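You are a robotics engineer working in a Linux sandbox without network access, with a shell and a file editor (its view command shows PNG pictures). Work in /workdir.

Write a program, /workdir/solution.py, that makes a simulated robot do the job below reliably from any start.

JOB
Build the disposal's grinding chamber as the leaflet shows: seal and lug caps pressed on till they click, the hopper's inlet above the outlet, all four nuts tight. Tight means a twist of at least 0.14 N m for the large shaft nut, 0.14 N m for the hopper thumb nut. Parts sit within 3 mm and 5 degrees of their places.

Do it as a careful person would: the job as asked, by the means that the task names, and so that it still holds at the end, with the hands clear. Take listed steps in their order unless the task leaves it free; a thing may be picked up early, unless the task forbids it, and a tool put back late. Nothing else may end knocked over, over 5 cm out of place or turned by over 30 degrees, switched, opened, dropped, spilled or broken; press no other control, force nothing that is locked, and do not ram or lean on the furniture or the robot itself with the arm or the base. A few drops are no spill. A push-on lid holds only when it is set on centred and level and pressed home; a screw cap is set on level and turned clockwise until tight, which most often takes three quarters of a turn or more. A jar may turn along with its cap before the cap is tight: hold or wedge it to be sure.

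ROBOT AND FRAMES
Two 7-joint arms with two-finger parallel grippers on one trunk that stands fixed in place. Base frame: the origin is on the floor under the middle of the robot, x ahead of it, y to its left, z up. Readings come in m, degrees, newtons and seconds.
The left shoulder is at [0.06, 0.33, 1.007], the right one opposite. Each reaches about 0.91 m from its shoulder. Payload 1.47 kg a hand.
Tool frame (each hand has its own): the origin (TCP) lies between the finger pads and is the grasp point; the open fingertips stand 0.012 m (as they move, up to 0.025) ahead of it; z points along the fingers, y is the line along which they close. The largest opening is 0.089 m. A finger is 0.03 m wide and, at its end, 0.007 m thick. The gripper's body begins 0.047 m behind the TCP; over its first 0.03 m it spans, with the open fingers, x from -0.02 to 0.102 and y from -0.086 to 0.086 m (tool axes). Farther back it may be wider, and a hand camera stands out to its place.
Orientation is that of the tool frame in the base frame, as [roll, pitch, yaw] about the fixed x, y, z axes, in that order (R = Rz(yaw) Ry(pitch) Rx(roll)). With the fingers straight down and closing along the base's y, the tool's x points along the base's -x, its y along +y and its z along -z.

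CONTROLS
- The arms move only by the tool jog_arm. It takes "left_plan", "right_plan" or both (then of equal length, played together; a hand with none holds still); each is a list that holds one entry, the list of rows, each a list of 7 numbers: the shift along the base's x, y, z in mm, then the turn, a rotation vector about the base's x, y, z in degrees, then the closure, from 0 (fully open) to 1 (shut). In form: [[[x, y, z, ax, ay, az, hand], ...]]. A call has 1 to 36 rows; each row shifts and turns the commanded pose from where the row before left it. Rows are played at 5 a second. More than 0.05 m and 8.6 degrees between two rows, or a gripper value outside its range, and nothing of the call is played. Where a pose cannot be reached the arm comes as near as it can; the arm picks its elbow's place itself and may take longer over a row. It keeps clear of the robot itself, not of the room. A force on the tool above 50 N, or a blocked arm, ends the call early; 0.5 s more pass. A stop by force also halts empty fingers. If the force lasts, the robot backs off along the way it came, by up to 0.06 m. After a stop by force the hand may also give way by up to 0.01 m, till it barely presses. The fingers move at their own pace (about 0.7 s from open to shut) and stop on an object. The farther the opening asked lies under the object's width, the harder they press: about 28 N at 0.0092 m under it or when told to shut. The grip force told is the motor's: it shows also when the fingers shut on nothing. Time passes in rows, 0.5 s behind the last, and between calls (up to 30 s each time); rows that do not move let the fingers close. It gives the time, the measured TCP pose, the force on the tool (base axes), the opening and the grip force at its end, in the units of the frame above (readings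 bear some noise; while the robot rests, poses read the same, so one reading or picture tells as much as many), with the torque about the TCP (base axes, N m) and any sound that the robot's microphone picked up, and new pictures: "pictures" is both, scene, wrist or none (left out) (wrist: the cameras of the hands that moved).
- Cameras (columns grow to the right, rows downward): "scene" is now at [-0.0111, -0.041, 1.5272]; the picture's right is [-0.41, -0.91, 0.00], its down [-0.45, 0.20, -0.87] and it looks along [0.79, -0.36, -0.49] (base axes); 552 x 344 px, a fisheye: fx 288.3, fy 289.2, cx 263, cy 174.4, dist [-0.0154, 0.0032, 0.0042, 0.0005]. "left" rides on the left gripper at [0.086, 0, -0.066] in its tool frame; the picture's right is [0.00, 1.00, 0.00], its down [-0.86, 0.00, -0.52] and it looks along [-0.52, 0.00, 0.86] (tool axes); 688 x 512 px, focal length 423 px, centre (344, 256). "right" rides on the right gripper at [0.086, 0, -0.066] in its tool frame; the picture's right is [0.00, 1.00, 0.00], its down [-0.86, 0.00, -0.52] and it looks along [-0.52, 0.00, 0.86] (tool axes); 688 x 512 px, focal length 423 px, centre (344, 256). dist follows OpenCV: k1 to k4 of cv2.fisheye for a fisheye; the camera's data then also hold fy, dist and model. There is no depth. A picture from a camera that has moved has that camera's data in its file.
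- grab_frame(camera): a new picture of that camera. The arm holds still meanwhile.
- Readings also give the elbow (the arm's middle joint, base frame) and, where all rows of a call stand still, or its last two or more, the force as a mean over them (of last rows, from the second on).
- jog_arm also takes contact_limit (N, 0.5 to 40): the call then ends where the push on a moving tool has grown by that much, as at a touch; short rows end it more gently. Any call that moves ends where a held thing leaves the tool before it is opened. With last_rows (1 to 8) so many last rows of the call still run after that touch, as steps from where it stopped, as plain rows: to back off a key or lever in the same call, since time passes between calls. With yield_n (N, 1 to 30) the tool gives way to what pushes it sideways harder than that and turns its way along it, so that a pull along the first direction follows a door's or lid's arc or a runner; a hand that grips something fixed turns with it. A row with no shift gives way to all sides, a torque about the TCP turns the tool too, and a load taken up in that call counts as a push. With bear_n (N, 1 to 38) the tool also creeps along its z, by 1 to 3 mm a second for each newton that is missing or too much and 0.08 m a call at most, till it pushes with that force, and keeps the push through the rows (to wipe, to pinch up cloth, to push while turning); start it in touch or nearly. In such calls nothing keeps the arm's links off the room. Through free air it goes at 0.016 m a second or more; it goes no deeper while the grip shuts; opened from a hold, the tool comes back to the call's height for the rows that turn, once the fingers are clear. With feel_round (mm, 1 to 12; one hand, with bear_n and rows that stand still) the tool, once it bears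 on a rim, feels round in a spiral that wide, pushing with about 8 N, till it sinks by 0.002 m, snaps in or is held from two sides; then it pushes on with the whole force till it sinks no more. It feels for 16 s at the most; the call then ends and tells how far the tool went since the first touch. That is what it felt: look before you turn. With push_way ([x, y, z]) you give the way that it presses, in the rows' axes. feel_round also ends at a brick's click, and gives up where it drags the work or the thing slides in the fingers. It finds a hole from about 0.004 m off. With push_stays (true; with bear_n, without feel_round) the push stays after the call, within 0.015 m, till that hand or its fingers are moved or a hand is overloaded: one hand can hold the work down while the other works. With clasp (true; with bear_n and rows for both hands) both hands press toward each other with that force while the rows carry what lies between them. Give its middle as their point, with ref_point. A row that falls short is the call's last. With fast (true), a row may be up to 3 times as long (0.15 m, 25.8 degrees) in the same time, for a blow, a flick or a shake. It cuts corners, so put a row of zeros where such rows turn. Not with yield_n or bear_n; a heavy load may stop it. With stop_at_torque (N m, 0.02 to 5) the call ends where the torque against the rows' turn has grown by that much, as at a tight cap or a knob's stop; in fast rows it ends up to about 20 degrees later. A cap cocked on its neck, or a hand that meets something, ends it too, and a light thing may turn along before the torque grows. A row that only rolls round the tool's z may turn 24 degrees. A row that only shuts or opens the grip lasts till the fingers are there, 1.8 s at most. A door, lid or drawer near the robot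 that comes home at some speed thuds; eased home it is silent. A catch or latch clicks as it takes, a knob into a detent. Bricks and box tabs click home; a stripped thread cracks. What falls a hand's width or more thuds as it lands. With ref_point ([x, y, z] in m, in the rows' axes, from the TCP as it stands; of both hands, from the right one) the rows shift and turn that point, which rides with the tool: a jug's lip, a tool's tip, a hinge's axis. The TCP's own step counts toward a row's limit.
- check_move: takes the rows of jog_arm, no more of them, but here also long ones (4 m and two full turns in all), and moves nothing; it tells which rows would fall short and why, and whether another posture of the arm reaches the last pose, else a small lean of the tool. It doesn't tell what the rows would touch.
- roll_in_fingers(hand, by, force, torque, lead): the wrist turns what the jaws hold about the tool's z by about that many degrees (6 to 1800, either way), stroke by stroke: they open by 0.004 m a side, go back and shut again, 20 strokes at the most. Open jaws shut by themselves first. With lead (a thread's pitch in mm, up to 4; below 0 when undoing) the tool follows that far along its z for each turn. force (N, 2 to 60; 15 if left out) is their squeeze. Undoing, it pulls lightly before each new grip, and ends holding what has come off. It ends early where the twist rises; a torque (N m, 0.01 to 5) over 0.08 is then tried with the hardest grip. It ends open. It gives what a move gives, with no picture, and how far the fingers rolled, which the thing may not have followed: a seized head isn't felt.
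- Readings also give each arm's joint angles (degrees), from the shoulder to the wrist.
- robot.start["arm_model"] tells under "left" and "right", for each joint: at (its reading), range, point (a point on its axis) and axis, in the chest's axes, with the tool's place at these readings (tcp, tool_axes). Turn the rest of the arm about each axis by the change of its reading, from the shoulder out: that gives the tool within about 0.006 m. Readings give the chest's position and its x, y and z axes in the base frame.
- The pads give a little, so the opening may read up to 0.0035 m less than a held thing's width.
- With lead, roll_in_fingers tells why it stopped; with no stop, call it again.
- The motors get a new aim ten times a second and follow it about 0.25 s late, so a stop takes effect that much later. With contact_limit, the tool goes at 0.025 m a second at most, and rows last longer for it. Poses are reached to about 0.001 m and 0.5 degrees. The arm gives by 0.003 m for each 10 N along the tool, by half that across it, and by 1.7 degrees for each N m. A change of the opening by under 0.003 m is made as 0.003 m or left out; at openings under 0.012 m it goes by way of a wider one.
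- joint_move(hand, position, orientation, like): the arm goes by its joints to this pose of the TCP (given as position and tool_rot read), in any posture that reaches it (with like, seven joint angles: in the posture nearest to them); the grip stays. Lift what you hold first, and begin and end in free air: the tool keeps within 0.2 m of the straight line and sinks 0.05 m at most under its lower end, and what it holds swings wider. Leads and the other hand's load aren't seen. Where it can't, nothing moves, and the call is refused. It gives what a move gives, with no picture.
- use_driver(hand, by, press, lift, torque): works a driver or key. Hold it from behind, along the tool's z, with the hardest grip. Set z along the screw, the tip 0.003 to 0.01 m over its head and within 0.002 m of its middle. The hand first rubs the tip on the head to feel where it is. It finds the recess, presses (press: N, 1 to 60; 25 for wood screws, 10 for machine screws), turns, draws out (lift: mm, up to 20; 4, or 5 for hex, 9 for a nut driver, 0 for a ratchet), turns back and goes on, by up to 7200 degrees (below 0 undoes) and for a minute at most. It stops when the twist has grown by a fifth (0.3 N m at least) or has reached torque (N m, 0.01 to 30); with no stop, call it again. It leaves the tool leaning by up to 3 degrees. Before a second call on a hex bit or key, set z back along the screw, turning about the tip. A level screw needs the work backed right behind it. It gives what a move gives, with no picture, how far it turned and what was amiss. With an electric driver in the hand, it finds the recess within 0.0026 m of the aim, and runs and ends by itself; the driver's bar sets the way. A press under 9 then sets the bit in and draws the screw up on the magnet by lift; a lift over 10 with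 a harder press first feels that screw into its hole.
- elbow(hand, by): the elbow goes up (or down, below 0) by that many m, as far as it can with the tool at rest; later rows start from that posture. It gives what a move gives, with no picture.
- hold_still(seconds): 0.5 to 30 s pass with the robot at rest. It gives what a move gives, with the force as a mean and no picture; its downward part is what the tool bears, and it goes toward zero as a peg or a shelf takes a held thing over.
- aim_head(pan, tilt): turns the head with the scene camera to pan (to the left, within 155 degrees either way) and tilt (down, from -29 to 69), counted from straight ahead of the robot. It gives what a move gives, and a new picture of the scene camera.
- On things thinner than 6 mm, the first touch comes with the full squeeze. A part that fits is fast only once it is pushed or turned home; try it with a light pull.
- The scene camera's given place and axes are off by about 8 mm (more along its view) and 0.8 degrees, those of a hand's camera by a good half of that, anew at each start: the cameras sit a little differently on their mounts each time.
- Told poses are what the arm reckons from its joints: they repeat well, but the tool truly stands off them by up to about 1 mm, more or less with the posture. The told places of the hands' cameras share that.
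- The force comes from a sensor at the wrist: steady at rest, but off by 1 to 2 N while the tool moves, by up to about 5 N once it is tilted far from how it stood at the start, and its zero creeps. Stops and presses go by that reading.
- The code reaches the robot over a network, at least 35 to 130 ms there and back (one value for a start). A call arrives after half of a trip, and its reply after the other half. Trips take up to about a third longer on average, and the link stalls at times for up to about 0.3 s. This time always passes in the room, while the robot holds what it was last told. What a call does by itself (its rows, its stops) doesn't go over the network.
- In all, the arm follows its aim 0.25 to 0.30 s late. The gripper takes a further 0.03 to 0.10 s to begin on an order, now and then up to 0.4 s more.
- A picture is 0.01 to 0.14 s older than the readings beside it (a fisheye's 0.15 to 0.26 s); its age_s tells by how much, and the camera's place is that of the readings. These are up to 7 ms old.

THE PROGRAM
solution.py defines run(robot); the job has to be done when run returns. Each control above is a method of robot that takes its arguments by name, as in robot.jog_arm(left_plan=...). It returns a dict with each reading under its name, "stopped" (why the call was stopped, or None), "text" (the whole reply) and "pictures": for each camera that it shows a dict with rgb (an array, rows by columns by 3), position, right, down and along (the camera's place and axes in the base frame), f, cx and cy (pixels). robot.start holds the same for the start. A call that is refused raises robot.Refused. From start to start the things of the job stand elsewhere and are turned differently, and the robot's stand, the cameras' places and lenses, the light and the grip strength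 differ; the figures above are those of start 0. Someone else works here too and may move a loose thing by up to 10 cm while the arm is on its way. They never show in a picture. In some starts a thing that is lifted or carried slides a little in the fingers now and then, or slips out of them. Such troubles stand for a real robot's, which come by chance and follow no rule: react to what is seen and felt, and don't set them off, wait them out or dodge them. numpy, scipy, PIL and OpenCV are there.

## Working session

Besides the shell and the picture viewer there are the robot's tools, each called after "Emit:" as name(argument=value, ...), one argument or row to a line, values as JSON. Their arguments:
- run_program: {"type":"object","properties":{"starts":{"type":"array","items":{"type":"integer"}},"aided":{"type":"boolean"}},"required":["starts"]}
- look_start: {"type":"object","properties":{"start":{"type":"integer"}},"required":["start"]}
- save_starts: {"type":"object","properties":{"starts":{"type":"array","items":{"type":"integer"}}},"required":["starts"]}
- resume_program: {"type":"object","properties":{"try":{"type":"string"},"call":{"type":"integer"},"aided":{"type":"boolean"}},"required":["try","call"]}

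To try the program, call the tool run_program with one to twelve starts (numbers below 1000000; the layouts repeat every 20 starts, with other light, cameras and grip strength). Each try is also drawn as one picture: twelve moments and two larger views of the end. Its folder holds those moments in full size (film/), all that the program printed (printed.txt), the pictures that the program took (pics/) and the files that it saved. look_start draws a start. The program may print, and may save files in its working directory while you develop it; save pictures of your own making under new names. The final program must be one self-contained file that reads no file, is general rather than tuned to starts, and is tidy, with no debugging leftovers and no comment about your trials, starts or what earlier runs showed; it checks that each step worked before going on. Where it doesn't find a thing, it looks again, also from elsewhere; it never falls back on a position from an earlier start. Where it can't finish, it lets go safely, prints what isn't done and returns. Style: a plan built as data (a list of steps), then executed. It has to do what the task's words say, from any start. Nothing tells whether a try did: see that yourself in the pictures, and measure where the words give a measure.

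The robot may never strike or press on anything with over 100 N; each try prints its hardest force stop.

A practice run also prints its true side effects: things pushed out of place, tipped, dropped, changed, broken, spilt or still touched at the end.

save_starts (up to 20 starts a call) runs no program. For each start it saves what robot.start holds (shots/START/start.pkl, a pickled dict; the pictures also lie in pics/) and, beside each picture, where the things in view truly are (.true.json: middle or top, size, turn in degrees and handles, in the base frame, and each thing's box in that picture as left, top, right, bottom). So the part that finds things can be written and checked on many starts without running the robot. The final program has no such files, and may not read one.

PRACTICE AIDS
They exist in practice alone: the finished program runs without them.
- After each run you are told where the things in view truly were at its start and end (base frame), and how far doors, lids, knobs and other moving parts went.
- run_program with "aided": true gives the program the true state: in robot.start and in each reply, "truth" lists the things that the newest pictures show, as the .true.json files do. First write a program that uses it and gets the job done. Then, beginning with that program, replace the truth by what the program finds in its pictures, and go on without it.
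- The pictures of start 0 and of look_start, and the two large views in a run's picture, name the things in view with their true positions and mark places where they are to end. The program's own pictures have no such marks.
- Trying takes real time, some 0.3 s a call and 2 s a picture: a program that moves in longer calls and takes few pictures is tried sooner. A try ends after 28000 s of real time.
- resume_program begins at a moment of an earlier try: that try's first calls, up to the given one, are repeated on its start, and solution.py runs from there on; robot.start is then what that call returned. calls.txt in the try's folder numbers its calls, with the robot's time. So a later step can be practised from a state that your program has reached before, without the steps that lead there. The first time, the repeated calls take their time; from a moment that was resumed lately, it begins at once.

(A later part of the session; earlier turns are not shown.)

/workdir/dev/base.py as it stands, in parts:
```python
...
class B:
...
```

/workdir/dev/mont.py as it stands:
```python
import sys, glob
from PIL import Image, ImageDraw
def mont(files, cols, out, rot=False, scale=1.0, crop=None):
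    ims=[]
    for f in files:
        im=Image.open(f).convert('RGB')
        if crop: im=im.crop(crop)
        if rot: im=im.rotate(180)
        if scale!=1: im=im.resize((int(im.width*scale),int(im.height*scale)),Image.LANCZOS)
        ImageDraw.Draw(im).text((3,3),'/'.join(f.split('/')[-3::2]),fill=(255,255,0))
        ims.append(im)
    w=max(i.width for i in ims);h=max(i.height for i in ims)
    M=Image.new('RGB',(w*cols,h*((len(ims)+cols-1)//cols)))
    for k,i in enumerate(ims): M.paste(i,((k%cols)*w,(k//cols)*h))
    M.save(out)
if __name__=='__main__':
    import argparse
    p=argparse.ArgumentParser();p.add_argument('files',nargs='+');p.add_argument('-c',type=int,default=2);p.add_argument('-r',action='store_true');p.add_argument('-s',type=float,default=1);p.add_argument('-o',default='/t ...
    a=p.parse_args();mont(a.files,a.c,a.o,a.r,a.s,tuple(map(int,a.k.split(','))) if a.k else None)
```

```bash
cd /workdir; cut -c1-900 runs/004_start1/printed.txt | grep -v '^\(left\|chest\|head\)'
```

```text
['Refused', 'start']
{'stopped': None, 'text': 'right hand would fall short: row 1 (row 1: joint 1 at its end (1 is at the shoulder); short by 0.021 m and 0.0 degrees; no clear posture reaches the last pose from here; it does with the tool turned by [0.0, -15.0, 0.0] degrees about the base axes)', 'right hand would fall short': 'row 1 (row 1: joint 1 at its end (1 is at the shoulder); short by 0.021 m and 0.0 degrees; no clear posture reaches the last pose from here; it does with the tool turned by [0.0, -15.0, 0.0] degrees about the base axes)', 'truth': [{'name': 'compact disposal motor', 'centre': [0.447, -0.023, 0.825], 'size': [0.2, 0.203, 0.171], 'yaw': -93.0, 'tilt': 0, 'foot_top_z': [0.74, 0.911]}, {'name': 'shaft spacer', 'centre': [0.288, -0.281, 0.749],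 'size': [0.026, 0.025, 0.01], 'yaw': -90.0, 'tilt': 0, 'foot_top_z': [0.744, 0.754]}, {'name': 'flywheel', 'centre': [0.506, -0.374, 0.754], 'size
{'stopped': None, 'text': "right hand would fall short: row 1 (row 1: the arm would meet the robot's body; short by 0.06 m and 102.0 degrees; another posture of the arm reaches the last pose)", 'right hand would fall short': "row 1 (row 1: the arm would meet the robot's body; short by 0.06 m and 102.0 degrees; another posture of the arm reaches the last pose)", 'truth': [{'name': 'compact disposal motor', 'centre': [0.447, -0.023, 0.825], 'size': [0.2, 0.203, 0.171], 'yaw': -93.0, 'tilt': 0, 'foot_top_z': [0.74, 0.911]}, {'name': 'shaft spacer', 'centre': [0.288, -0.281, 0.749], 'size': [0.026, 0.025, 0.01], 'yaw': -90.0, 'tilt': 0, 'foot_top_z': [0.744, 0.754]}, {'name': 'flywheel', 'centre': [0.506, -0.374, 0.754], 'size': [0.094, 0.094, 0.02], 'yaw': -90.0, 'tilt': 0, 'foot_top_z': [0.744, 0.764]}, {'name': 'swivel lug', 'centre': [0.347, -0.229, 0.748], 'size': [0.024, 0.017, 0.009],
{'stopped': None, 'text': 'every row is in reach', 'every row is in reach': '', 'truth': [{'name': 'compact disposal motor', 'centre': [0.447, -0.023, 0.825], 'size': [0.2, 0.203, 0.171], 'yaw': -93.0, 'tilt': 0, 'foot_top_z': [0.74, 0.911]}, {'name': 'shaft spacer', 'centre': [0.288, -0.281, 0.749], 'size': [0.026, 0.025, 0.01], 'yaw': -90.0, 'tilt': 0, 'foot_top_z': [0.744, 0.754]}, {'name': 'flywheel', 'centre': [0.506, -0.374, 0.754], 'size': [0.094, 0.094, 0.02], 'yaw': -90.0, 'tilt': 0, 'foot_top_z': [0.744, 0.764]}, {'name': 'swivel lug', 'centre': [0.347, -0.229, 0.748], 'size': [0.024, 0.017, 0.009], 'yaw': -90.0, 'tilt': 0, 'foot_top_z': [0.744, 0.753]}, {'name': 'swivel lug', 'centre': [0.346, -0.285, 0.748], 'size': [0.024, 0.017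, 0.009], 'yaw': -90.0, 'tilt': 0, 'foot_top_z': [0.744, 0.753]}, {'name': 'grind ring', 'centre': [0.503, -0.252, 0.762], 'size': [0.108, 0.108, 0.0
5.8 [0.4997, -0.3005, 1.0499] [-179.9, 0.2, -89.9] [-0.3, 0.0, 0.0] [-0.01, -0.03, 0.01] 0.0887 0.1 [-41.3, -10.4, 41.3, 111.5, 7.2, 76.3, 87.7] None
clock: 5.8
right_position: [0.4997, -0.3005, 1.0499]
right_tool_rot: [-179.9, 0.2, -89.9]
right_force: [-0.3, 0.0, 0.0]
right_moment: [-0.01, -0.03, 0.01]
right_opening: 0.0887
right_finger_force: 0.1
right_joint angles: [-41.3, -10.4, 41.3, 111.5, 7.2, 76.3, 87.7]
right_elbow: [0.072, -0.2951, 1.3021]
right joints allow a turn about the tool's z of: [130.0, -260.0]
6.9 [0.4997, -0.3003, 1.0501] [180.0, 0.2, -90.0] [-0.3, -0.1, -0.2] [0.0, -0.05, 0.0] 0.0887 0.0 [-41.3, -10.4, 41.4, 111.5, 7.2, 76.4, 87.8] None
8.0 [0.4997, -0.3003, 1.0501] [180.0, 0.2, -90.0] [-0.2, -0.2, -0.1] [0.02, -0.03, 0.0] 0.0887 0.1 [-41.3, -10.4, 41.4, 111.5, 7.2, 76.4, 87.8] None
9.1 [0.4997, -0.3003, 1.0501] [180.0, 0.2, -90.0] [-0.1, 0.0, -0.1] [0.0, -0.02, 0.0] 0.0887 0.0 [-41.3, -10.4, 41.4, 111.5, 7.2, 76.4, 87.8] None
10.0 [0.4997, -0.3003, 1.0501] [180.0, 0.2, -90.0] [-0.3, -0.2, -0.1] [0.02, -0.05, 0.0] 0.0887 0.1 [-41.3, -10.4, 41.4, 111.5, 7.2, 76.4, 87.8] None
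10.8 [0.4997, -0.3003, 1.0501] [180.0, 0.2, -90.0] [-0.2, -0.2, -0.2] [0.02, -0.04, 0.0] 0.0887 0.1 [-41.3, -10.4, 41.4, 111.5, 7.2, 76.4, 87.8] None
11.7 [0.4997, -0.3003, 1.0501] [180.0, 0.2, -90.0] [-0.2, -0.2, -0.2] [0.02, -0.04, 0.0] 0.0887 0.1 [-41.3, -10.4, 41.4, 111.5, 7.2, 76.4, 87.8] None
12.5 [0.4997, -0.3003, 1.0501] [180.0, 0.2, -90.0] [-0.2, -0.1, -0.1] [0.01, -0.03, 0.0] 0.0887 0.2 [-41.3, -10.4, 41.4, 111.5, 7.2, 76.4, 87.8] None
13.4 [0.5006, -0.3002, 1.0501] [180.0, 0.2, -90.0] [-0.4, -0.2, -0.1] [0.02, -0.06, 0.0] 0.0887 0.1 [-41.3, -10.1, 41.4, 111.3, 7.0, 76.4, 88.0] None
14.2 [0.5006, -0.3003, 1.0501] [180.0, 0.2, -90.0] [-0.3, -0.1, -0.1] [0.01, -0.05, 0.0] 0.0887 0.1 [-41.3, -10.1, 41.4, 111.3, 7.0, 76.4, 88.0] None
15.0 [0.5006, -0.3003, 1.0501] [180.0, 0.2, -90.0] [-0.2, -0.1, -0.1] [0.0, -0.04, 0.0] 0.0887 0.0 [-41.3, -10.1, 41.4, 111.3, 7.0, 76.4, 88.0] None
15.9 [0.5006, -0.3003, 1.0501] [180.0, 0.2, -90.0] [-0.2, -0.2, 0.0] [0.02, -0.03, 0.0] 0.0887 0.0 [-41.3, -10.1, 41.4, 111.3, 7.0, 76.4, 88.0] None
16.9 [0.5311, -0.3004, 1.05] [180.0, 0.2, -90.0] [-0.1, 0.2, -0.6] [-0.02, -0.01, 0.0] 0.0887 0.0 [-41.0, -2.0, 43.7, 104.9, 1.6, 76.6, 92.3] None
17.9 [0.5611, -0.3005, 1.0495] [180.0, 0.2, -90.0] [0.1, -0.1, -0.3] [0.01, 0.02, 0.0] 0.0887 0.0 [-39.0, 6.1, 44.8, 98.1, -4.2, 77.6, 96.5] None
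18.9 [0.5905, -0.2998, 1.0499] [180.0, 0.2, -90.0] [0.1, 0.0, -0.3] [-0.02, 0.01, 0.0] 0.0887 0.2 [-35.4, 13.9, 44.5, 90.4, -9.6, 79.8, 99.9] None
20.0 [0.5903, -0.3001, 1.0501] [180.0, 0.1, -90.0] [-0.1, 0.0, -0.2] [0.0, -0.01, 0.0] 0.0887 0.1 [-35.4, 13.7, 44.4, 90.5, -9.6, 79.7, 99.9] None
21.1 [0.5904, -0.3001, 1.05] [180.0, 0.2, -90.0] [0.0, 0.1, -0.2] [-0.01, 0.0, 0.0] 0.0887 0.1 [-35.4, 13.8, 44.4, 90.5, -9.6, 79.7, 99.9] None
22.2 [0.5904, -0.3001, 1.05] [180.0, 0.2, -90.0] [0.0, 0.0, -0.2] [-0.01, 0.0, 0.0] 0.0887 0.0 [-35.4, 13.8, 44.4, 90.5, -9.6, 79.7, 99.9] None
wall 19.723464727401733
motor 60 0 0.25 26.1 [0.4252, -0.0614, 1.0228] [179.8, -0.1, -120.1] [-0.1, 0.3, -0.1] [-0.04, -0.02, 0.0] 0.0887 0.0 [-28.8, -10.1, 60.7, 112.7, 9.4, 72.7, 148.8] None
motor 60 20 0.25 29.2 [0.4519, -0.0144, 1.029] [-179.7, -20.0, -119.8] [0.0, 0.1, -0.2] [-0.03, 0.01, -0.01] 0.0887 0.0 [7.5, 30.0, 49.9, 74.8, -24.6, 105.1, 174.8] None
motor 60 20 0.18 32.2 [0.4586, -0.0031, 0.9599] [-180.0, -20.1, -120.2] [-0.3, 0.1, -0.1] [-0.02, -0.03, 0.01] 0.0887 0.1 [11.4, 31.8, 42.5, 81.2, -23.2, 95.3, 175.4] None
motor 60 -35 0.2 35.9 [0.4096, -0.0877, 0.9514] [-179.9, 34.9, -119.8] [-0.4, -0.1, -0.5] [0.05, -0.1, -0.03] 0.0887 0.1 [4.2, -25.3, 26.4, 151.5, 58.1, 32.1, 105.6] None
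motor 120 0 0.25 40.3 [0.4692, -0.0606, 1.0224] [-179.9, 0.2, -60.3] [-0.2, 0.1, -0.1] [-0.02, -0.02, -0.01] 0.0887 0.1 [-0.1, 2.6, 34.1, 105.3, -1.4, 72.5, 94.6] None
motor 120 20 0.25 43.3 [0.442, -0.0141, 1.0286] [179.8, -19.9, -59.8] [0.0, 0.0, -0.3] [-0.02, 0.0, -0.01] 0.0887 0.1 [12.0, 9.8, 39.9, 97.9, -24.8, 83.2, 116.5] None
motor 120 20 0.18 46.0 [0.4357, -0.0037, 0.96] [180.0, -20.2, -59.9] [0.1, 0.2, -0.3] [-0.05, 0.0, -0.02] 0.0887 0.0 [13.8, 13.2, 39.1, 105.2, -27.9, 74.7, 122.6] None
motor 120 -35 0.2 49.8 [0.4841, -0.0876, 0.9506] [179.8, 35.0, -60.4] [0.0, -0.1, -0.2] [0.02, -0.02, -0.02] 0.0887 0.0 [-17.2, 12.2, 34.9, 111.5, 29.1, 69.4, 64.8] None
motor 180 0 0.25 54.0 [0.4906, -0.0226, 1.0237] [180.0, 0.3, 0.2] [-0.4, -0.3, -0.1] [0.04, -0.06, -0.01] 0.0887 0.0 [-1.2, 13.0, 41.3, 95.1, -8.6, 75.5, 41.4] None
motor 180 20 0.25 57.0 [0.438, -0.023, 1.0279] [179.9, -20.1, 0.2] [0.0, -0.1, -0.1] [0.02, -0.02, 0.0] 0.0887 0.0 [-1.0, -12.8, 42.3, 122.3, -5.9, 52.2, 44.5] None
motor 180 20 0.18 59.7 [0.4232, -0.0229, 0.9605] [179.9, -20.1, 0.2] [-0.2, 0.1, -0.6] [-0.02, -0.07, 0.0] 0.0887 0.2 [-1.2, -10.8, 44.8, 131.7, -9.4, 41.8, 50.2] None
motor 240 0 0.25 63.8 [0.469, 0.0146, 1.0225] [179.9, 0.0, 59.6] [0.0, 0.0, -0.2] [0.0, -0.01, -0.01] 0.0887 0.0 [4.2, 14.2, 41.2, 93.9, -9.8, 75.5, -12.7] None
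motor 240 20 0.25 66.8 [0.4428, -0.0311, 1.0293] [-180.0, -19.7, 60.3] [-0.2, 0.1, -0.2] [-0.01, -0.05, -0.01] 0.0887 0.0 [-6.7, -14.8, 38.2, 124.2, 23.5, 52.1, -40.5] None
motor 240 20 0.18 69.6 [0.435, -0.0429, 0.9599] [180.0, -20.2, 59.8] [-0.3, -0.2, -0.3] [0.04, -0.08, -0.01] 0.0887 0.0 [-5.0, -13.1, 38.4, 134.9, 26.8, 39.9, -44.2] None
wall 65.81283259391785
part 75.8 [0.5028, -0.3735, 0.8247] [180.0, -0.1, 0.0] [-0.1, -0.1, 0.0] [0.0, -0.02, -0.01] 0.0887 0.1 [-35.1, 9.4, 29.5, 132.9, -7.3, 39.1, -0.2] None
part 79.1 [0.4731, -0.3742, 0.817] [-179.9, -24.8, -0.1] [-0.4, -0.2, 0.2] [0.02, -0.07, 0.01] 0.0887 0.0 [-31.3, -0.2, 33.6, 156.1, 48.3, -1.1, -46.0] None
part 83.9 [0.5057, -0.3707, 0.8254] [-180.0, 0.0, -89.7] [0.0, 0.3, -0.4] [-0.05, -0.01, -0.01] 0.0887 0.0 [-36.1, 10.0, 30.9, 132.2, -8.1, 39.5, 90.4] None
part 88.7 [0.5, -0.2513, 0.832] [179.9, -0.1, -0.3] [0.0, 0.0, -0.4] [0.0, 0.0, -0.01] 0.0887 0.0 [-36.6, 11.0, 47.0, 132.1, -12.5, 40.8, 19.7] None
part 91.9 [0.47, -0.252, 0.8255] [-179.7, -25.0, -0.2] [-0.5, 0.0, -0.2] [0.0, -0.1, 0.0] 0.0887 0.1 [-46.8, -4.8, 55.2, 158.5, -22.2, -0.7, 31.5] None
part 96.6 [0.5041, -0.2487, 0.8321] [179.8, 0.0, -89.6] [-0.2, -0.3, 0.1] [0.04, -0.03, -0.01] 0.0887 0.0 [-48.6, 16.8, 59.8, 130.3, -21.3, 43.3, 115.6] None
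STOPPED stopped in row 9 (right hand): the arm was blocked (forearm on something outside); the commanded pose is now the measured one
part 100.7 [0.4415, -0.286, 0.8251] [179.9, 0.0, -35.2] [-0.5, 0.1, -0.2] [-0.03, -0.07, -0.01] 0.0887 0.1 [-92.1, 13.0, 97.4, 144.9, -21.1, 38.8, 57.5] None
STOPPED stopped in row 2 (right hand): the arm was blocked (forearm on something outside); the commanded pose is now the measured one
part 104.2 [0.439, -0.2834, 0.8253] [179.7, -1.3, -33.1] [-0.1, 0.0, -0.5] [0.01, -0.02, -0.01] 0.0887 0.0 [-96.6, 11.3, 102.7, 146.1, -20.2, 37.4, 55.7] None
STOPPED stopped in row 8 (right hand): the arm was blocked (forearm on something outside); the commanded pose is now the measured one
part 108.7 [0.4131, -0.2967, 0.821] [179.5, -1.2, -72.1] [-0.3, 0.3, -0.4] [-0.04, -0.05, -0.01] 0.0887 0.0 [-116.1, 11.9, 120.3, 150.7, -19.3, 37.2, 92.5] None
STOPPED stopped in row 3 (right hand): the arm was blocked (forearm on something outside); the commanded pose is now the measured one
part 112.7 [0.3983, -0.2925, 0.817] [178.6, -2.3, -61.8] [-0.3, 0.1, -0.2] [-0.03, -0.05, 0.0] 0.0887 0.0 [-121.9, 12.8, 127.3, 153.3, -21.6, 37.0, 85.7] None
STOPPED stopped in row 5 (right hand): the arm was blocked (forearm on something outside); the commanded pose is now the measured one
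part 117.5 [0.358, -0.2781, 0.8111] [-179.3, -9.4, -40.3] [-0.1, 0.2, -0.3] [-0.03, -0.01, -0.01] 0.0887 0.0 [-143.7, 19.7, 152.1, 165.8, -33.8, 29.2, 78.8] None
STOPPED stopped in row 3 (right hand): the arm was blocked (forearm on something outside); the commanded pose is now the measured one
part 121.2 [0.3516, -0.274, 0.8133] [-178.7, -8.1, -49.1] [0.0, 0.6, -0.1] [-0.09, -0.01, -0.02] 0.0887 0.0 [-145.8, 20.5, 155.7, 166.0, -29.5, 30.8, 85.1] None
STOPPED stopped in row 3 (right hand): the arm was blocked (forearm on something outside); the commanded pose is now the measured one
part 124.7 [0.3467, -0.2846, 0.8123] [-179.6, -7.2, -43.6] [0.2, 0.0, -0.1] [-0.01, 0.04, -0.01] 0.0887 0.1 [-149.3, 21.6, 156.9, 167.1, -27.5, 31.0, 75.8] None
STOPPED stopped in row 3 (right hand): the arm was blocked (forearm on something outside); the commanded pose is now the measured one
part 128.3 [0.3368, -0.2971, 0.8103] [-179.2, -9.3, -37.3] [-0.3, 0.2, -0.1] [-0.03, -0.06, 0.0] 0.0887 0.1 [-155.4, 25.0, 159.7, 171.2, -30.9, 28.4, 69.7] None
STOPPED stopped in row 4 (right hand): the arm was blocked (forearm on something outside); the commanded pose is now the measured one
part 132.5 [0.3289, -0.3186, 0.8098] [-179.7, -6.8, -52.5] [-0.1, 0.2, -0.2] [-0.04, -0.02, -0.01] 0.0887 0.0 [-156.4, 26.0, 156.5, 170.6, -29.5, 32.7, 79.2] None
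wall 123.66269040107727
STOPPED stopped in row 2 (right hand): the arm was blocked (forearm on something outside); the commanded pose is now the measured one
{'stopped': 'the jaws are shut, and hold nothing', 'text': 'clock: 137.1\nleft_position: [0.3494, 0.3483, 1.1001]\nleft_tool_rot: [-180.0, 0.0, -180.0]\nleft_force: [0.2, 0.0, -0.1]\nleft_mean force: [0.2, 0.23, -0.17]\nleft_moment: [0.0, 0.03, 0.0]\nleft_opening: 0.0887\nleft_finger_force: 0.1\nleft_joint angles: [20.5, -38.0, -15.9, 126.6, -9.6, 90.3, -172.1]\nleft_elbow: [-0.0661, 0.393, 1.269]\nright_position: [0.3269, -0.3226, 0.8155]\nright_tool_rot: [179.8, -6.6, -48.2]\nright_force: [0.0, 0.2, -0.1]\nright_mean force: [-0.01, 0.22, 0.02]\nright_moment: [-0.04, 0.0, -0.01]\nright_opening: 0.0\nright_finger_force: 18.9\nright_joint angles: [-159.7, 27.8, 159.8, 170.8, -26.4, 34.2, 71.8]\nright_elbow: [-0.0209, -0.379, 1.2889]\nchest position: [-0.0001, 0.0001, 1.0071]\nchest axes: [[1.0, 0.0, 0.0], [0.0, 1.0, 0.0], [0.0, 0.0, 1.0]]\nhead pan, tilt: [3.9, 59.3]\nhardest press of bas
STOPPED stopped in row 3 (right hand): the arm was blocked; the commanded pose is now the measured one
STOPPED stopped in row 2 (right hand): the arm was blocked; the commanded pose is now the measured one
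140.4 [0.3525, -0.2966, 0.8414] [-179.8, -5.5, -57.5] [-0.3, 0.4, -0.1] [-0.07, -0.05, -0.01] 0.0 19.0 [-149.8, 25.8, 156.6, 163.2, -23.3, 40.7, 83.9] None
wall 129.32147812843323
```

```bash
cd /workdir; grep -o "hardest press of bas[^\\]*" runs/004_start1/printed.txt | head; python3 - <<'EOF'
import re
s=open('/workdir/runs/004_start1/printed.txt').read()
i=s.find('the jaws are shut'); j=s.find("'truth'",i); print(s[i:j][800:1500])
EOF
ls runs/004_start1/film; python3 dev/mont.py runs/004_start1/film/0[89]*.png runs/004_start1/film/1[01]*.png -c 2 -o /tmp/a.png
```

```text
hardest press of base, trunk or arm so far: 82 N
hardest press of base, trunk or arm so far': '82 N', 'stops so far': 10, 'fingers rolled': 0.0, 'strokes': 0, 'truth': [{'name': 'compact disposal motor', 'centre': [0.447, -0.023, 0.825], 'size': [0.2, 0.203, 0.171], 'yaw': -93.0, 'tilt': 0, 'foot_top_z': [0.74, 0.911]}, {'name': 'shaft spacer', 'centre': [0.288, -0.281, 0.749], 'size': [0.026, 0.025, 0.01], 'yaw': -90.0, 'tilt': 0, 'foot_top_z': [0.744, 0.754]}, {'name': 'flywheel', 'centre': [0.506, -0.374, 0.754], 'size': [0.094, 0.094, 0.02], 'yaw': -90.0, 'tilt': 0, 'foot_top_z': [0.744, 0.764]}, {'name': 'swivel lug', 'centre': [0.347, -0.229, 0.748], 'size': [0.024, 0.017, 0.009], 'yaw': -90.0, 'tilt': 0, 'foot_top_z': [0.744, 0.753]}, {'name': 'swivel lug', 'centre': [0.346, -0.285, 0.748], 'size': [0.024, 0.017, 0.009], 'yaw': -90.0, 'tilt': 0, 'foot_top_z': [0.744, 0.753]}, {'name': 'grind ring', 'centre': [0.503, -0.252, 0.762], 'size': [0.108, 0.108, 0.036], 'yaw': -90.0, 'tilt': 0, 'foot_top_z': [0.744, 0.78]}, {'name': 'body gasket', 'centre': [0.375, 0.305, 0.756], 'size': [0.128, 0.128, 0.008], 'yaw': -92.0, 'tilt': 0, 'foot_top_z': [0.752, 0.76]}, {'name': 'hopper', 'centre': [0.525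, 0.247, 0.796], 'size': [0.183, 0.188, 0.105], 'yaw': -92.0, 'tilt': 0, 'foot_top_z': [0.744, 0.849]}, {'name': 'shaft seal', 'centre': [0.289, -0.225, 0.748], 'size': [0.036, 0.034, 0.009], 'yaw': -90.0, 'tilt': 0, 'foot_top_z': [0.744, 0.753]}, {'name': 'large shaft nut', 'centre': [0.288, -0.337, 0.75], 'size': [0.026, 0.025, 0.012], 'yaw': -90.0, 'tilt': 0, 'foot_top_z': [0.744, 0.756]}, {'name': 'lug cap', 'centre': [0.346, -0.338, 0.749], 'size': [0.015, 0.015, 0.01], 'yaw': -90.0, 'tilt': 0, 'foot_top_z': [0.744, 0.754]}, {'name': 'lug cap', 'centre': [0.346, -0.394, 0.749], 'size': [0.015, 0.015, 0.01], 'yaw': -90.0, 'tilt': 0, 'foot_top_z': [0.744, 0.754]}, {'name': 'hopper thumb nut', 'centre': [0.288, -0.393, 0.75], 'size': [0.022, 0.021, 0.012], 'yaw': -90.0, 'tilt': 0, 'foot_top_z': [0.744, 0.756]}, {'name': 'hopper thumb nut', 'centre': [0.404, -0.282, 0.75], 'size': [0.022, 0.021, 0.012], 'yaw': -90.0, 'tilt': 0, 'foot_top_z': [0.744, 0.756]}, {'name': 'hopper thumb nut', 'centre': [0.404, -0.338, 0.75], 'size': [0.022, 0.021, 0.012], 'yaw': -90.0, 'tilt': 0, 'foot_top_z': [0.744, 0.756]}, {'name': 'flywheel tray', 'centre': [0.406, -0.31, 0.745], 'size': [0.25, 0.33, 0.011], 'yaw': -90.0, 'tilt': 0, 'foot_top_z': [0.74, 0.751]}], 'pictures': {}}
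], [0.0, 1.0, 0.0], [0.0, 0.0, 1.0]]\nhead pan, tilt: [3.9, 59.3]\nhardest press of base, trunk or arm so far: 82 N\nstops so far: 10\nfingers rolled: 0.0\nstrokes: 0\nstopped: the jaws are shut, and hold nothing', 'clock': 137.1, 'left_position': [0.3494, 0.3483, 1.1001], 'left_tool_rot': [-180.0, 0.0, -180.0], 'left_force': [0.2, 0.0, -0.1], 'left_mean force': [0.2, 0.23, -0.17], 'left_moment': [0.0, 0.03, 0.0], 'left_opening': 0.0887, 'left_finger_force': 0.1, 'left_joint angles': [20.5, -38.0, -15.9, 126.6, -9.6, 90.3, -172.1], 'left_elbow': [-0.0661, 0.393, 1.269], 'right_position': [0.3269, -0.3226, 0.8155], 'right_tool_rot': [179.8, -6.6, -48.2], 'right_force': [0.0, 0.2, -0.1], 'righ
00_0s.png
01_11s.png
02_21s.png
03_32s.png
04_44s.png
05_55s.png
06_74s.png
07_87s.png
08_101s.png
09_113s.png
10_127s.png
11_140s.png
```

View /tmp/a.png

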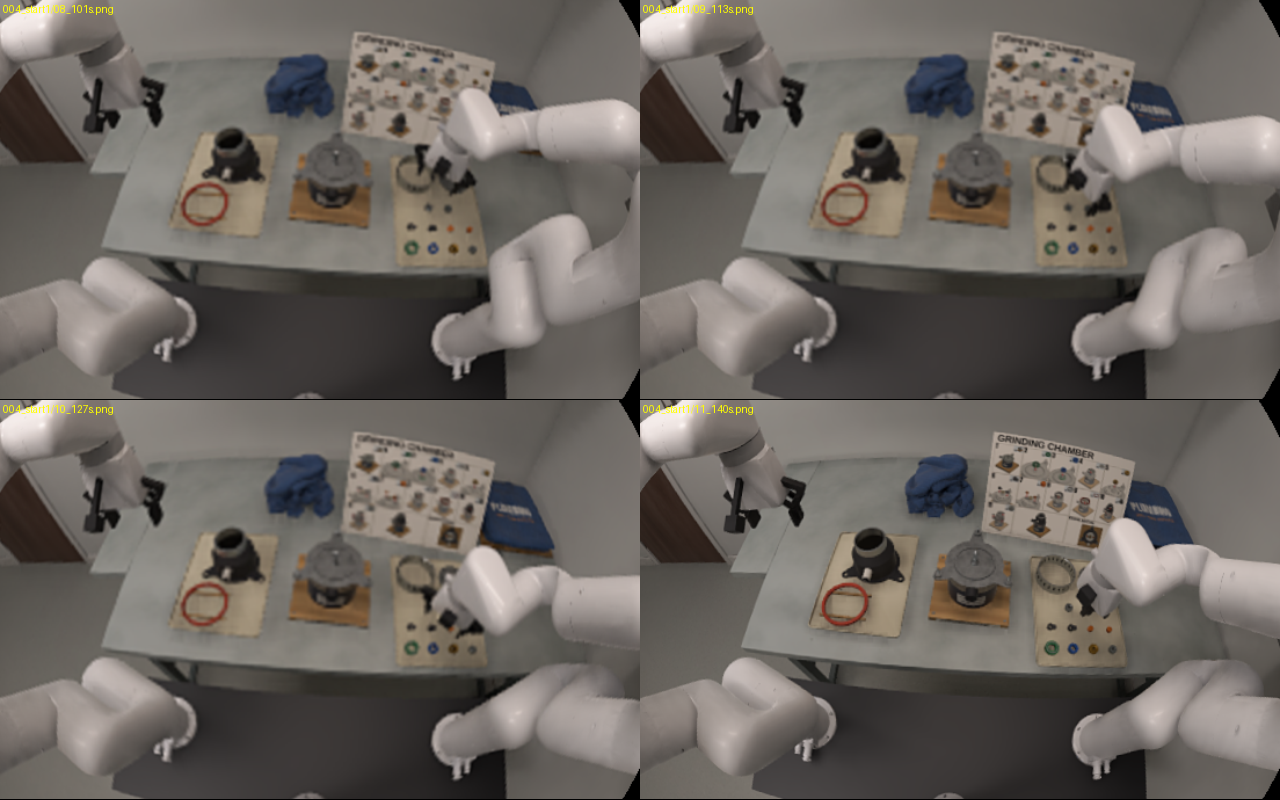

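```bash
cd /workdir; cat dev/base.py > solution.py; cat >> solution.py <<'EOF'

def run(robot):
    b = B(robot)
    for pan,tilt in ((-60,20),(-110,20),(-90,60),(80,25)):
        robot.aim_head(pan=pan,tilt=tilt)
EOF
```

```text
(no output)
```

Emit:
run_program(
  starts=[1,0,6],
)

```text
start 1: the program ran to its end; ended at 8 s after 4 calls; force stops 0; side effects: none; picture: runs/005_start1/film.png
truly, at the start (base frame, m): compact disposal motor middle [0.447, -0.023, 0.825], turned -93.0 degrees; shaft spacer middle [0.288, -0.281, 0.749], turned -90.0 degrees; flywheel middle [0.506, -0.374, 0.754], turned -90.0 degrees; swivel lug middle [0.347, -0.229, 0.748], turned -90.0 degrees; swivel lug middle [0.346, -0.285, 0.748], turned -90.0 degrees; grind ring middle [0.503, -0.252, 0.762], turned -90.0 degrees; body gasket middle [0.375, 0.305, 0.756], turned -92.0 degrees; hopper middle [0.525, 0.247, 0.796], turned -92.0 degrees; shaft seal middle [0.289, -0.225, 0.748], turned -90.0 degrees; large shaft nut middle [0.288, -0.337, 0.75], turned -90.0 degrees; lug cap middle [0.346, -0.338, 0.749], turned -90.0 degrees; lug cap middle [0.346, -0.394, 0.749], turned -90.0 degrees; hopper thumb nut middle [0.288, -0.393, 0.75], turned -90.0 degrees; hopper thumb nut middle [0.404, -0.282, 0.75], turned -90.0 degrees; hopper thumb nut middle [0.404, -0.338, 0.75], turned -90.0 degrees; flywheel tray middle [0.406, -0.31, 0.745], turned -90.0 degrees
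truly, at the end (base frame, m): compact disposal motor middle [0.447, -0.023, 0.825], turned -93.0 degrees; flywheel middle [0.506, -0.374, 0.754], turned -90.0 degrees; swivel lug middle [0.347, -0.229, 0.748], turned -90.0 degrees; swivel lug middle [0.346, -0.285, 0.748], turned -90.0 degrees; grind ring middle [0.503, -0.252, 0.762], turned -90.0 degrees; body gasket middle [0.375, 0.305, 0.756], turned -92.0 degrees; hopper middle [0.525, 0.247, 0.796], turned -92.0 degrees; lug cap middle [0.346, -0.338, 0.749], turned -90.0 degrees; lug cap middle [0.346, -0.394, 0.749], turned -90.0 degrees; hopper thumb nut middle [0.404, -0.282, 0.75], turned -90.0 degrees; hopper thumb nut middle [0.404, -0.338, 0.75], turned -90.0 degrees; flywheel tray middle [0.406, -0.31, 0.745], turned -90.0 degrees; grinding chamber leaflet middle [0.725, -0.266, 0.873], turned -97.0 degrees; hopper tray middle [0.463, 0.267, 0.746], turned -92.0 degrees

start 0: the program ran to its end; ended at 8 s after 4 calls; force stops 0; side effects: none; picture: runs/005_start0/film.png
truly, at the start (base frame, m): compact disposal motor middle [0.667, -0.132, 0.825], turned -97.0 degrees; shaft spacer middle [0.564, -0.398, 0.749], turned -83.0 degrees; flywheel middle [0.791, -0.464, 0.754], turned -83.0 degrees; swivel lug middle [0.615, -0.339, 0.748], turned -83.0 degrees; swivel lug middle [0.622, -0.395, 0.748], turned -83.0 degrees; grind ring middle [0.773, -0.343, 0.762], turned -83.0 degrees; body gasket middle [0.591, 0.199, 0.756], turned -90.0 degrees; hopper middle [0.744, 0.146, 0.796], turned -90.0 degrees; shaft seal middle [0.557, -0.343, 0.748], turned -83.0 degrees; large shaft nut middle [0.57, -0.454, 0.75], turned -83.0 degrees; lug cap middle [0.628, -0.447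, 0.749], turned -83.0 degrees; lug cap middle [0.635, -0.503, 0.749], turned -83.0 degrees; hopper thumb nut middle [0.577, -0.509, 0.75], turned -83.0 degrees; hopper thumb nut middle [0.679, -0.385, 0.75], turned -83.0 degrees; hopper thumb nut middle [0.686, -0.44, 0.75], turned -83.0 degrees; flywheel tray middle [0.684, -0.412, 0.745], turned -83.0 degrees
truly, at the end (base frame, m): compact disposal motor middle [0.667, -0.132, 0.825], turned -97.0 degrees; shaft spacer middle [0.564, -0.398, 0.749], turned -83.0 degrees; flywheel middle [0.791, -0.464, 0.754], turned -83.0 degrees; swivel lug middle [0.615, -0.339, 0.748], turned -83.0 degrees; swivel lug middle [0.622, -0.395, 0.748], turned -83.0 degrees; grind ring middle [0.773, -0.343, 0.762], turned -83.0 degrees; body gasket middle [0.591, 0.199, 0.756], turned -90.0 degrees; hopper middle [0.744, 0.146, 0.796], turned -90.0 degrees; shaft seal middle [0.557, -0.343, 0.748], turned -83.0 degrees; large shaft nut middle [0.57, -0.454, 0.75], turned -83.0 degrees; lug cap middle [0.628, -0.447, 0.749], turned -83.0 degrees; lug cap middle [0.635, -0.503, 0.749], turned -83.0 degrees; hopper thumb nut middle [0.577, -0.509, 0.75], turned -83.0 degrees; hopper thumb nut middle [0.679, -0.385, 0.75], turned -83.0 degrees; hopper thumb nut middle [0.686, -0.44, 0.75], turned -83.0 degrees; flywheel tray middle [0.684, -0.412, 0.745], turned -83.0 degrees

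start 6: the program ran to its end; ended at 8 s after 4 calls; force stops 0; side effects: none; picture: runs/005_start6/film.png
truly, at the start (base frame, m): compact disposal motor middle [0.519, -0.472, 0.825], turned -54.0 degrees; shaft spacer middle [0.277, -0.572, 0.749], turned -134.0 degrees; flywheel middle [0.371, -0.79, 0.754], turned -134.0 degrees; swivel lug middle [0.355, -0.575, 0.748], turned -134.0 degrees; swivel lug middle [0.317, -0.615, 0.748], turned -134.0 degrees; grind ring middle [0.452, -0.699, 0.762], turned -134.0 degrees; body gasket middle [0.713, -0.236, 0.756], turned -127.0 degrees; hopper middle [0.804, -0.37, 0.796], turned -127.0 degrees; shaft seal middle [0.316, -0.532, 0.748], turned -134.0 degrees; large shaft nut middle [0.238, -0.613, 0.75], turned -134.0 degrees; lug cap middle [0.28, -0.653, 0.749], turned -134.0 degrees; lug cap middle [0.242, -0.693, 0.749], turned -134.0 degrees; hopper thumb nut middle [0.2, -0.653, 0.75], turned -134.0 degrees; hopper thumb nut middle [0.361, -0.653, 0.75], turned -134.0 degrees; hopper thumb nut middle [0.322, -0.693, 0.75], turned -134.0 degrees; flywheel tray middle [0.343, -0.674, 0.745], turned -134.0 degrees
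truly, at the end (base frame, m): compact disposal motor middle [0.519, -0.472, 0.825], turned -54.0 degrees; shaft spacer middle [0.277, -0.572, 0.749], turned -134.0 degrees; flywheel middle [0.371, -0.79, 0.754], turned -134.0 degrees; swivel lug middle [0.355, -0.575, 0.748], turned -134.0 degrees; swivel lug middle [0.317, -0.615, 0.748], turned -134.0 degrees; grind ring middle [0.452, -0.699, 0.762], turned -134.0 degrees; body gasket middle [0.713, -0.236, 0.756], turned -127.0 degrees; hopper middle [0.804, -0.37, 0.796], turned -127.0 degrees; shaft seal middle [0.316, -0.532, 0.748], turned -134.0 degrees; large shaft nut middle [0.238, -0.613, 0.75], turned -134.0 degrees; lug cap middle [0.28, -0.653, 0.749], turned -134.0 degrees; lug cap middle [0.242, -0.693, 0.749], turned -134.0 degrees; hopper thumb nut middle [0.2, -0.653, 0.75], turned -134.0 degrees; hopper thumb nut middle [0.361, -0.653, 0.75], turned -134.0 degrees; hopper thumb nut middle [0.322, -0.693, 0.75], turned -134.0 degrees; flywheel tray middle [0.343, -0.674, 0.745], turned -134.0 degrees
```

```bash
cd /workdir; python3 dev/mont.py runs/005_start1/pics/00[1-3]_scene.png runs/005_start0/pics/00[1-3]_scene.png runs/005_start6/pics/00[1-3]_scene.png -c 3 -o /tmp/a.png
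```

```text
(no output)
```

View /tmp/a.png

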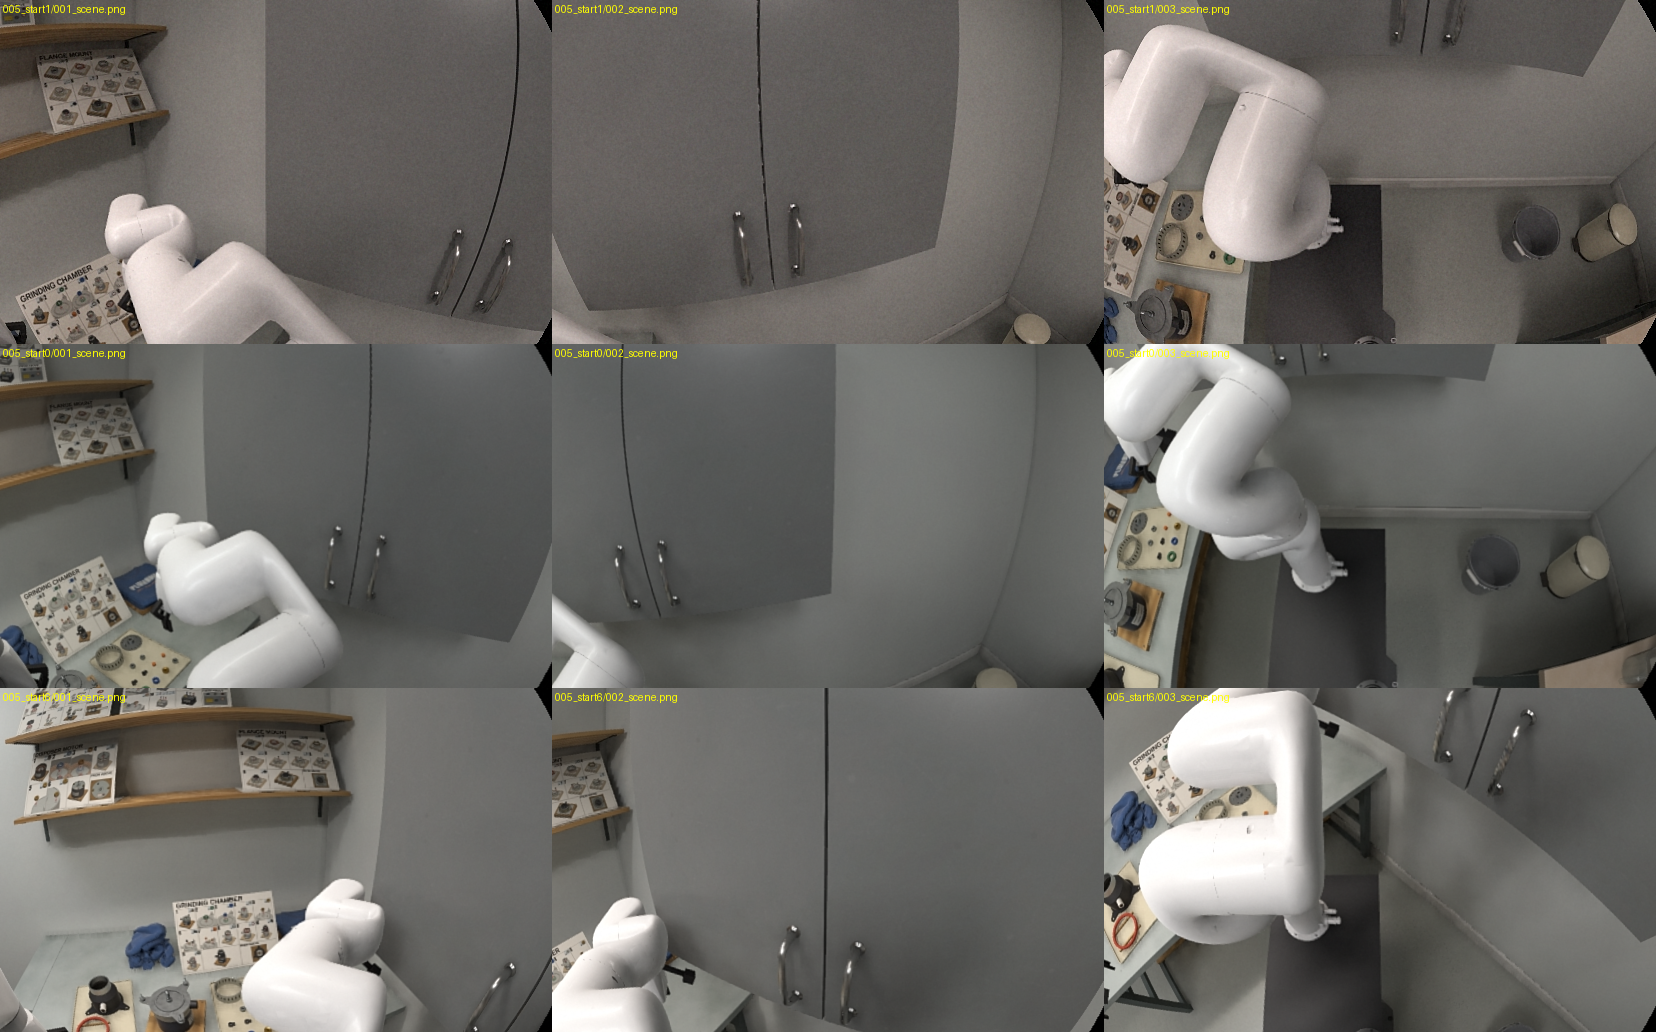

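```bash
cd /workdir; ls runs/004_start1/pics | grep png | tr '\n' ' '; mkdir -p /tmp/s4; rm -f /tmp/s4/*; for f in $(ls runs/004_start1/pics/*right.png | sed -n 2,21p); do cp $f ${f%png}json /tmp/s4/; done; python3 dev/ba.py '/tmp/s4/*right.png'; python3 dev/mont.py $(ls /tmp/s4/*.png | head -14) -c 5 -s 0.55 -o /tmp/a.png
```

```text
000_left.png 000_right.png 000_scene.png 029_right.png 033_right.png 037_right.png 040_right.png 044_right.png 047_right.png 051_right.png 055_right.png 058_right.png 062_right.png 065_right.png 069_right.png 072_right.png 076_right.png 081_right.png 084_right.png 088_right.png 092_right.png 095_right.png 099_right.png 103_right.png 106_right.png 110_right.png 113_right.png 117_right.png 121_right.png 124_right.png 128_right.png 131_right.png 6 [2.5  0.24 7.68] [-0.306 -0.01  -0.079] [0. 0.] 0.4123231323065925 607
7 [ 2.3  -0.48  3.85] [-0.455  0.009 -0.234] [0.0308 0.    ] 0.4069532566922315 607
8 [ 2.67  0.56 -0.02] [-0.261 -0.053 -0.174] [ 0.0447 -0.0296] 0.40145202545984143 607
```

View /tmp/a.png

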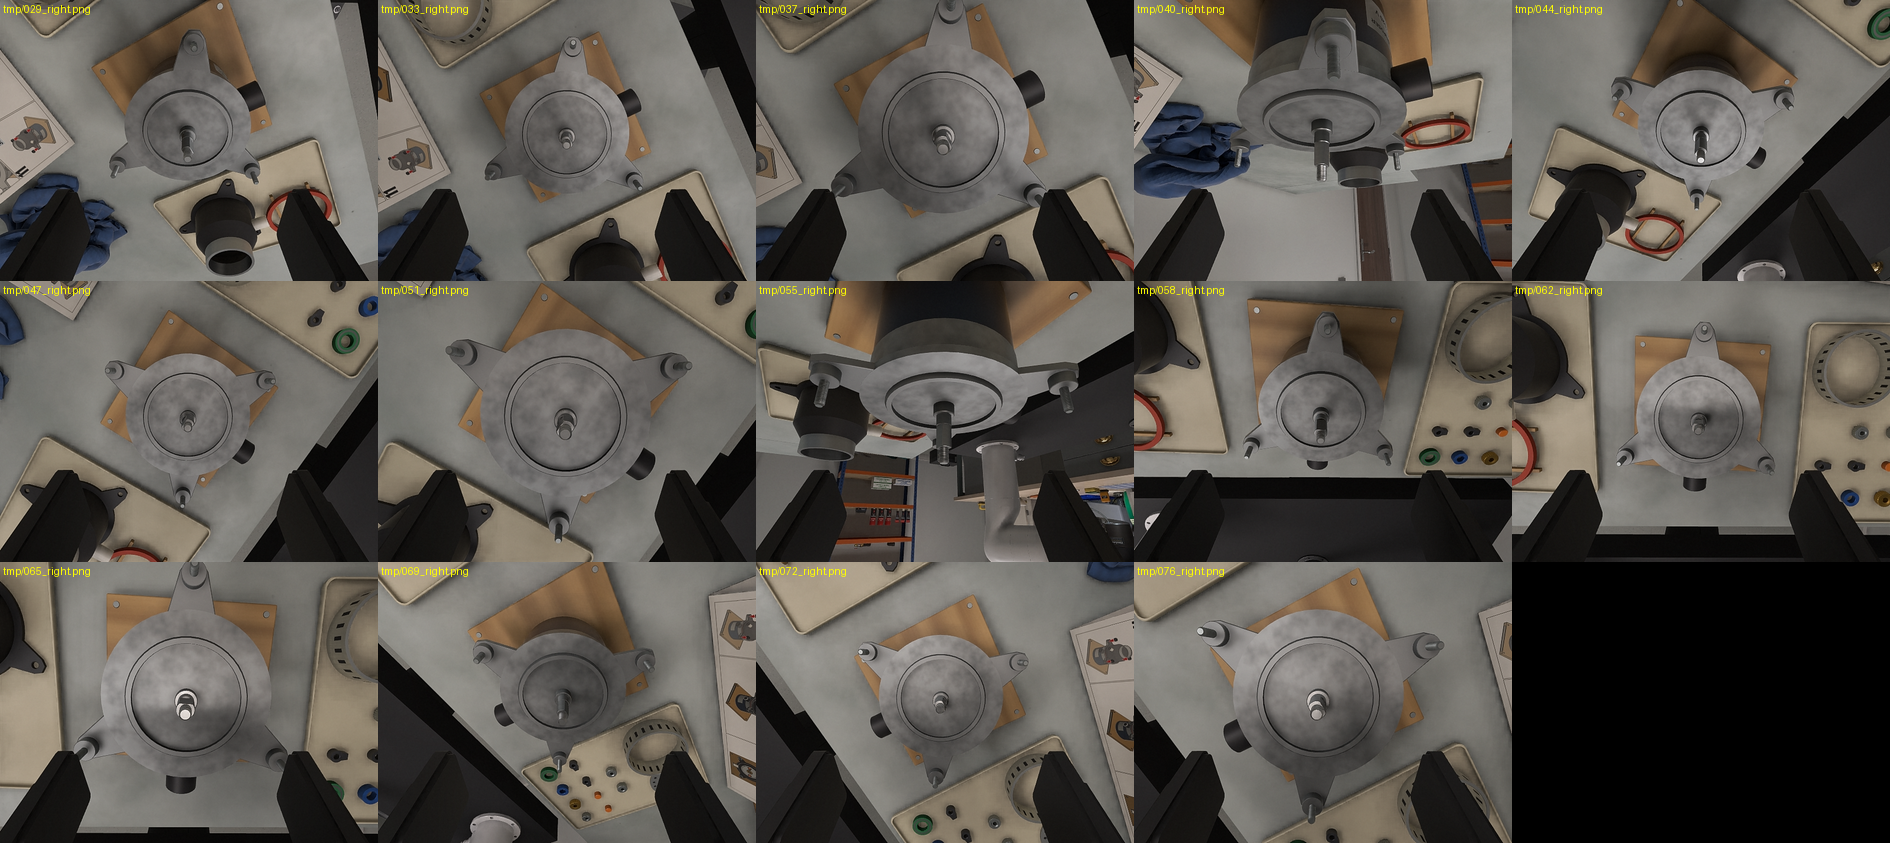

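```bash
cd /workdir; python3 - <<'EOF'
from PIL import Image
def c(f,box,s): 
    im=Image.open(f).crop(box); return im.resize((im.width*s,im.height*s),Image.BICUBIC).rotate(180).point(lambda v:int(255*(v/255)**0.7))
M=Image.new('RGB',(1600,1000))
M.paste(c('/tmp/s4/055_right.png',(230,150,450,350),4),(0,0))
M.paste(c('/tmp/s4/055_right.png',(500,130,620,250),5),(900,0))
M.paste(c('/tmp/s4/065_right.png',(300,220,380,300),5),(900,600))
M.paste(c('/tmp/s4/040_right.png',(310,290,380,340),4),(0,800))
M.paste(c('/tmp/s4/076_right.png',(310,230,380,280),4),(300,800))
M.save('/tmp/a.png')
EOF
```

```text
(no output)
```

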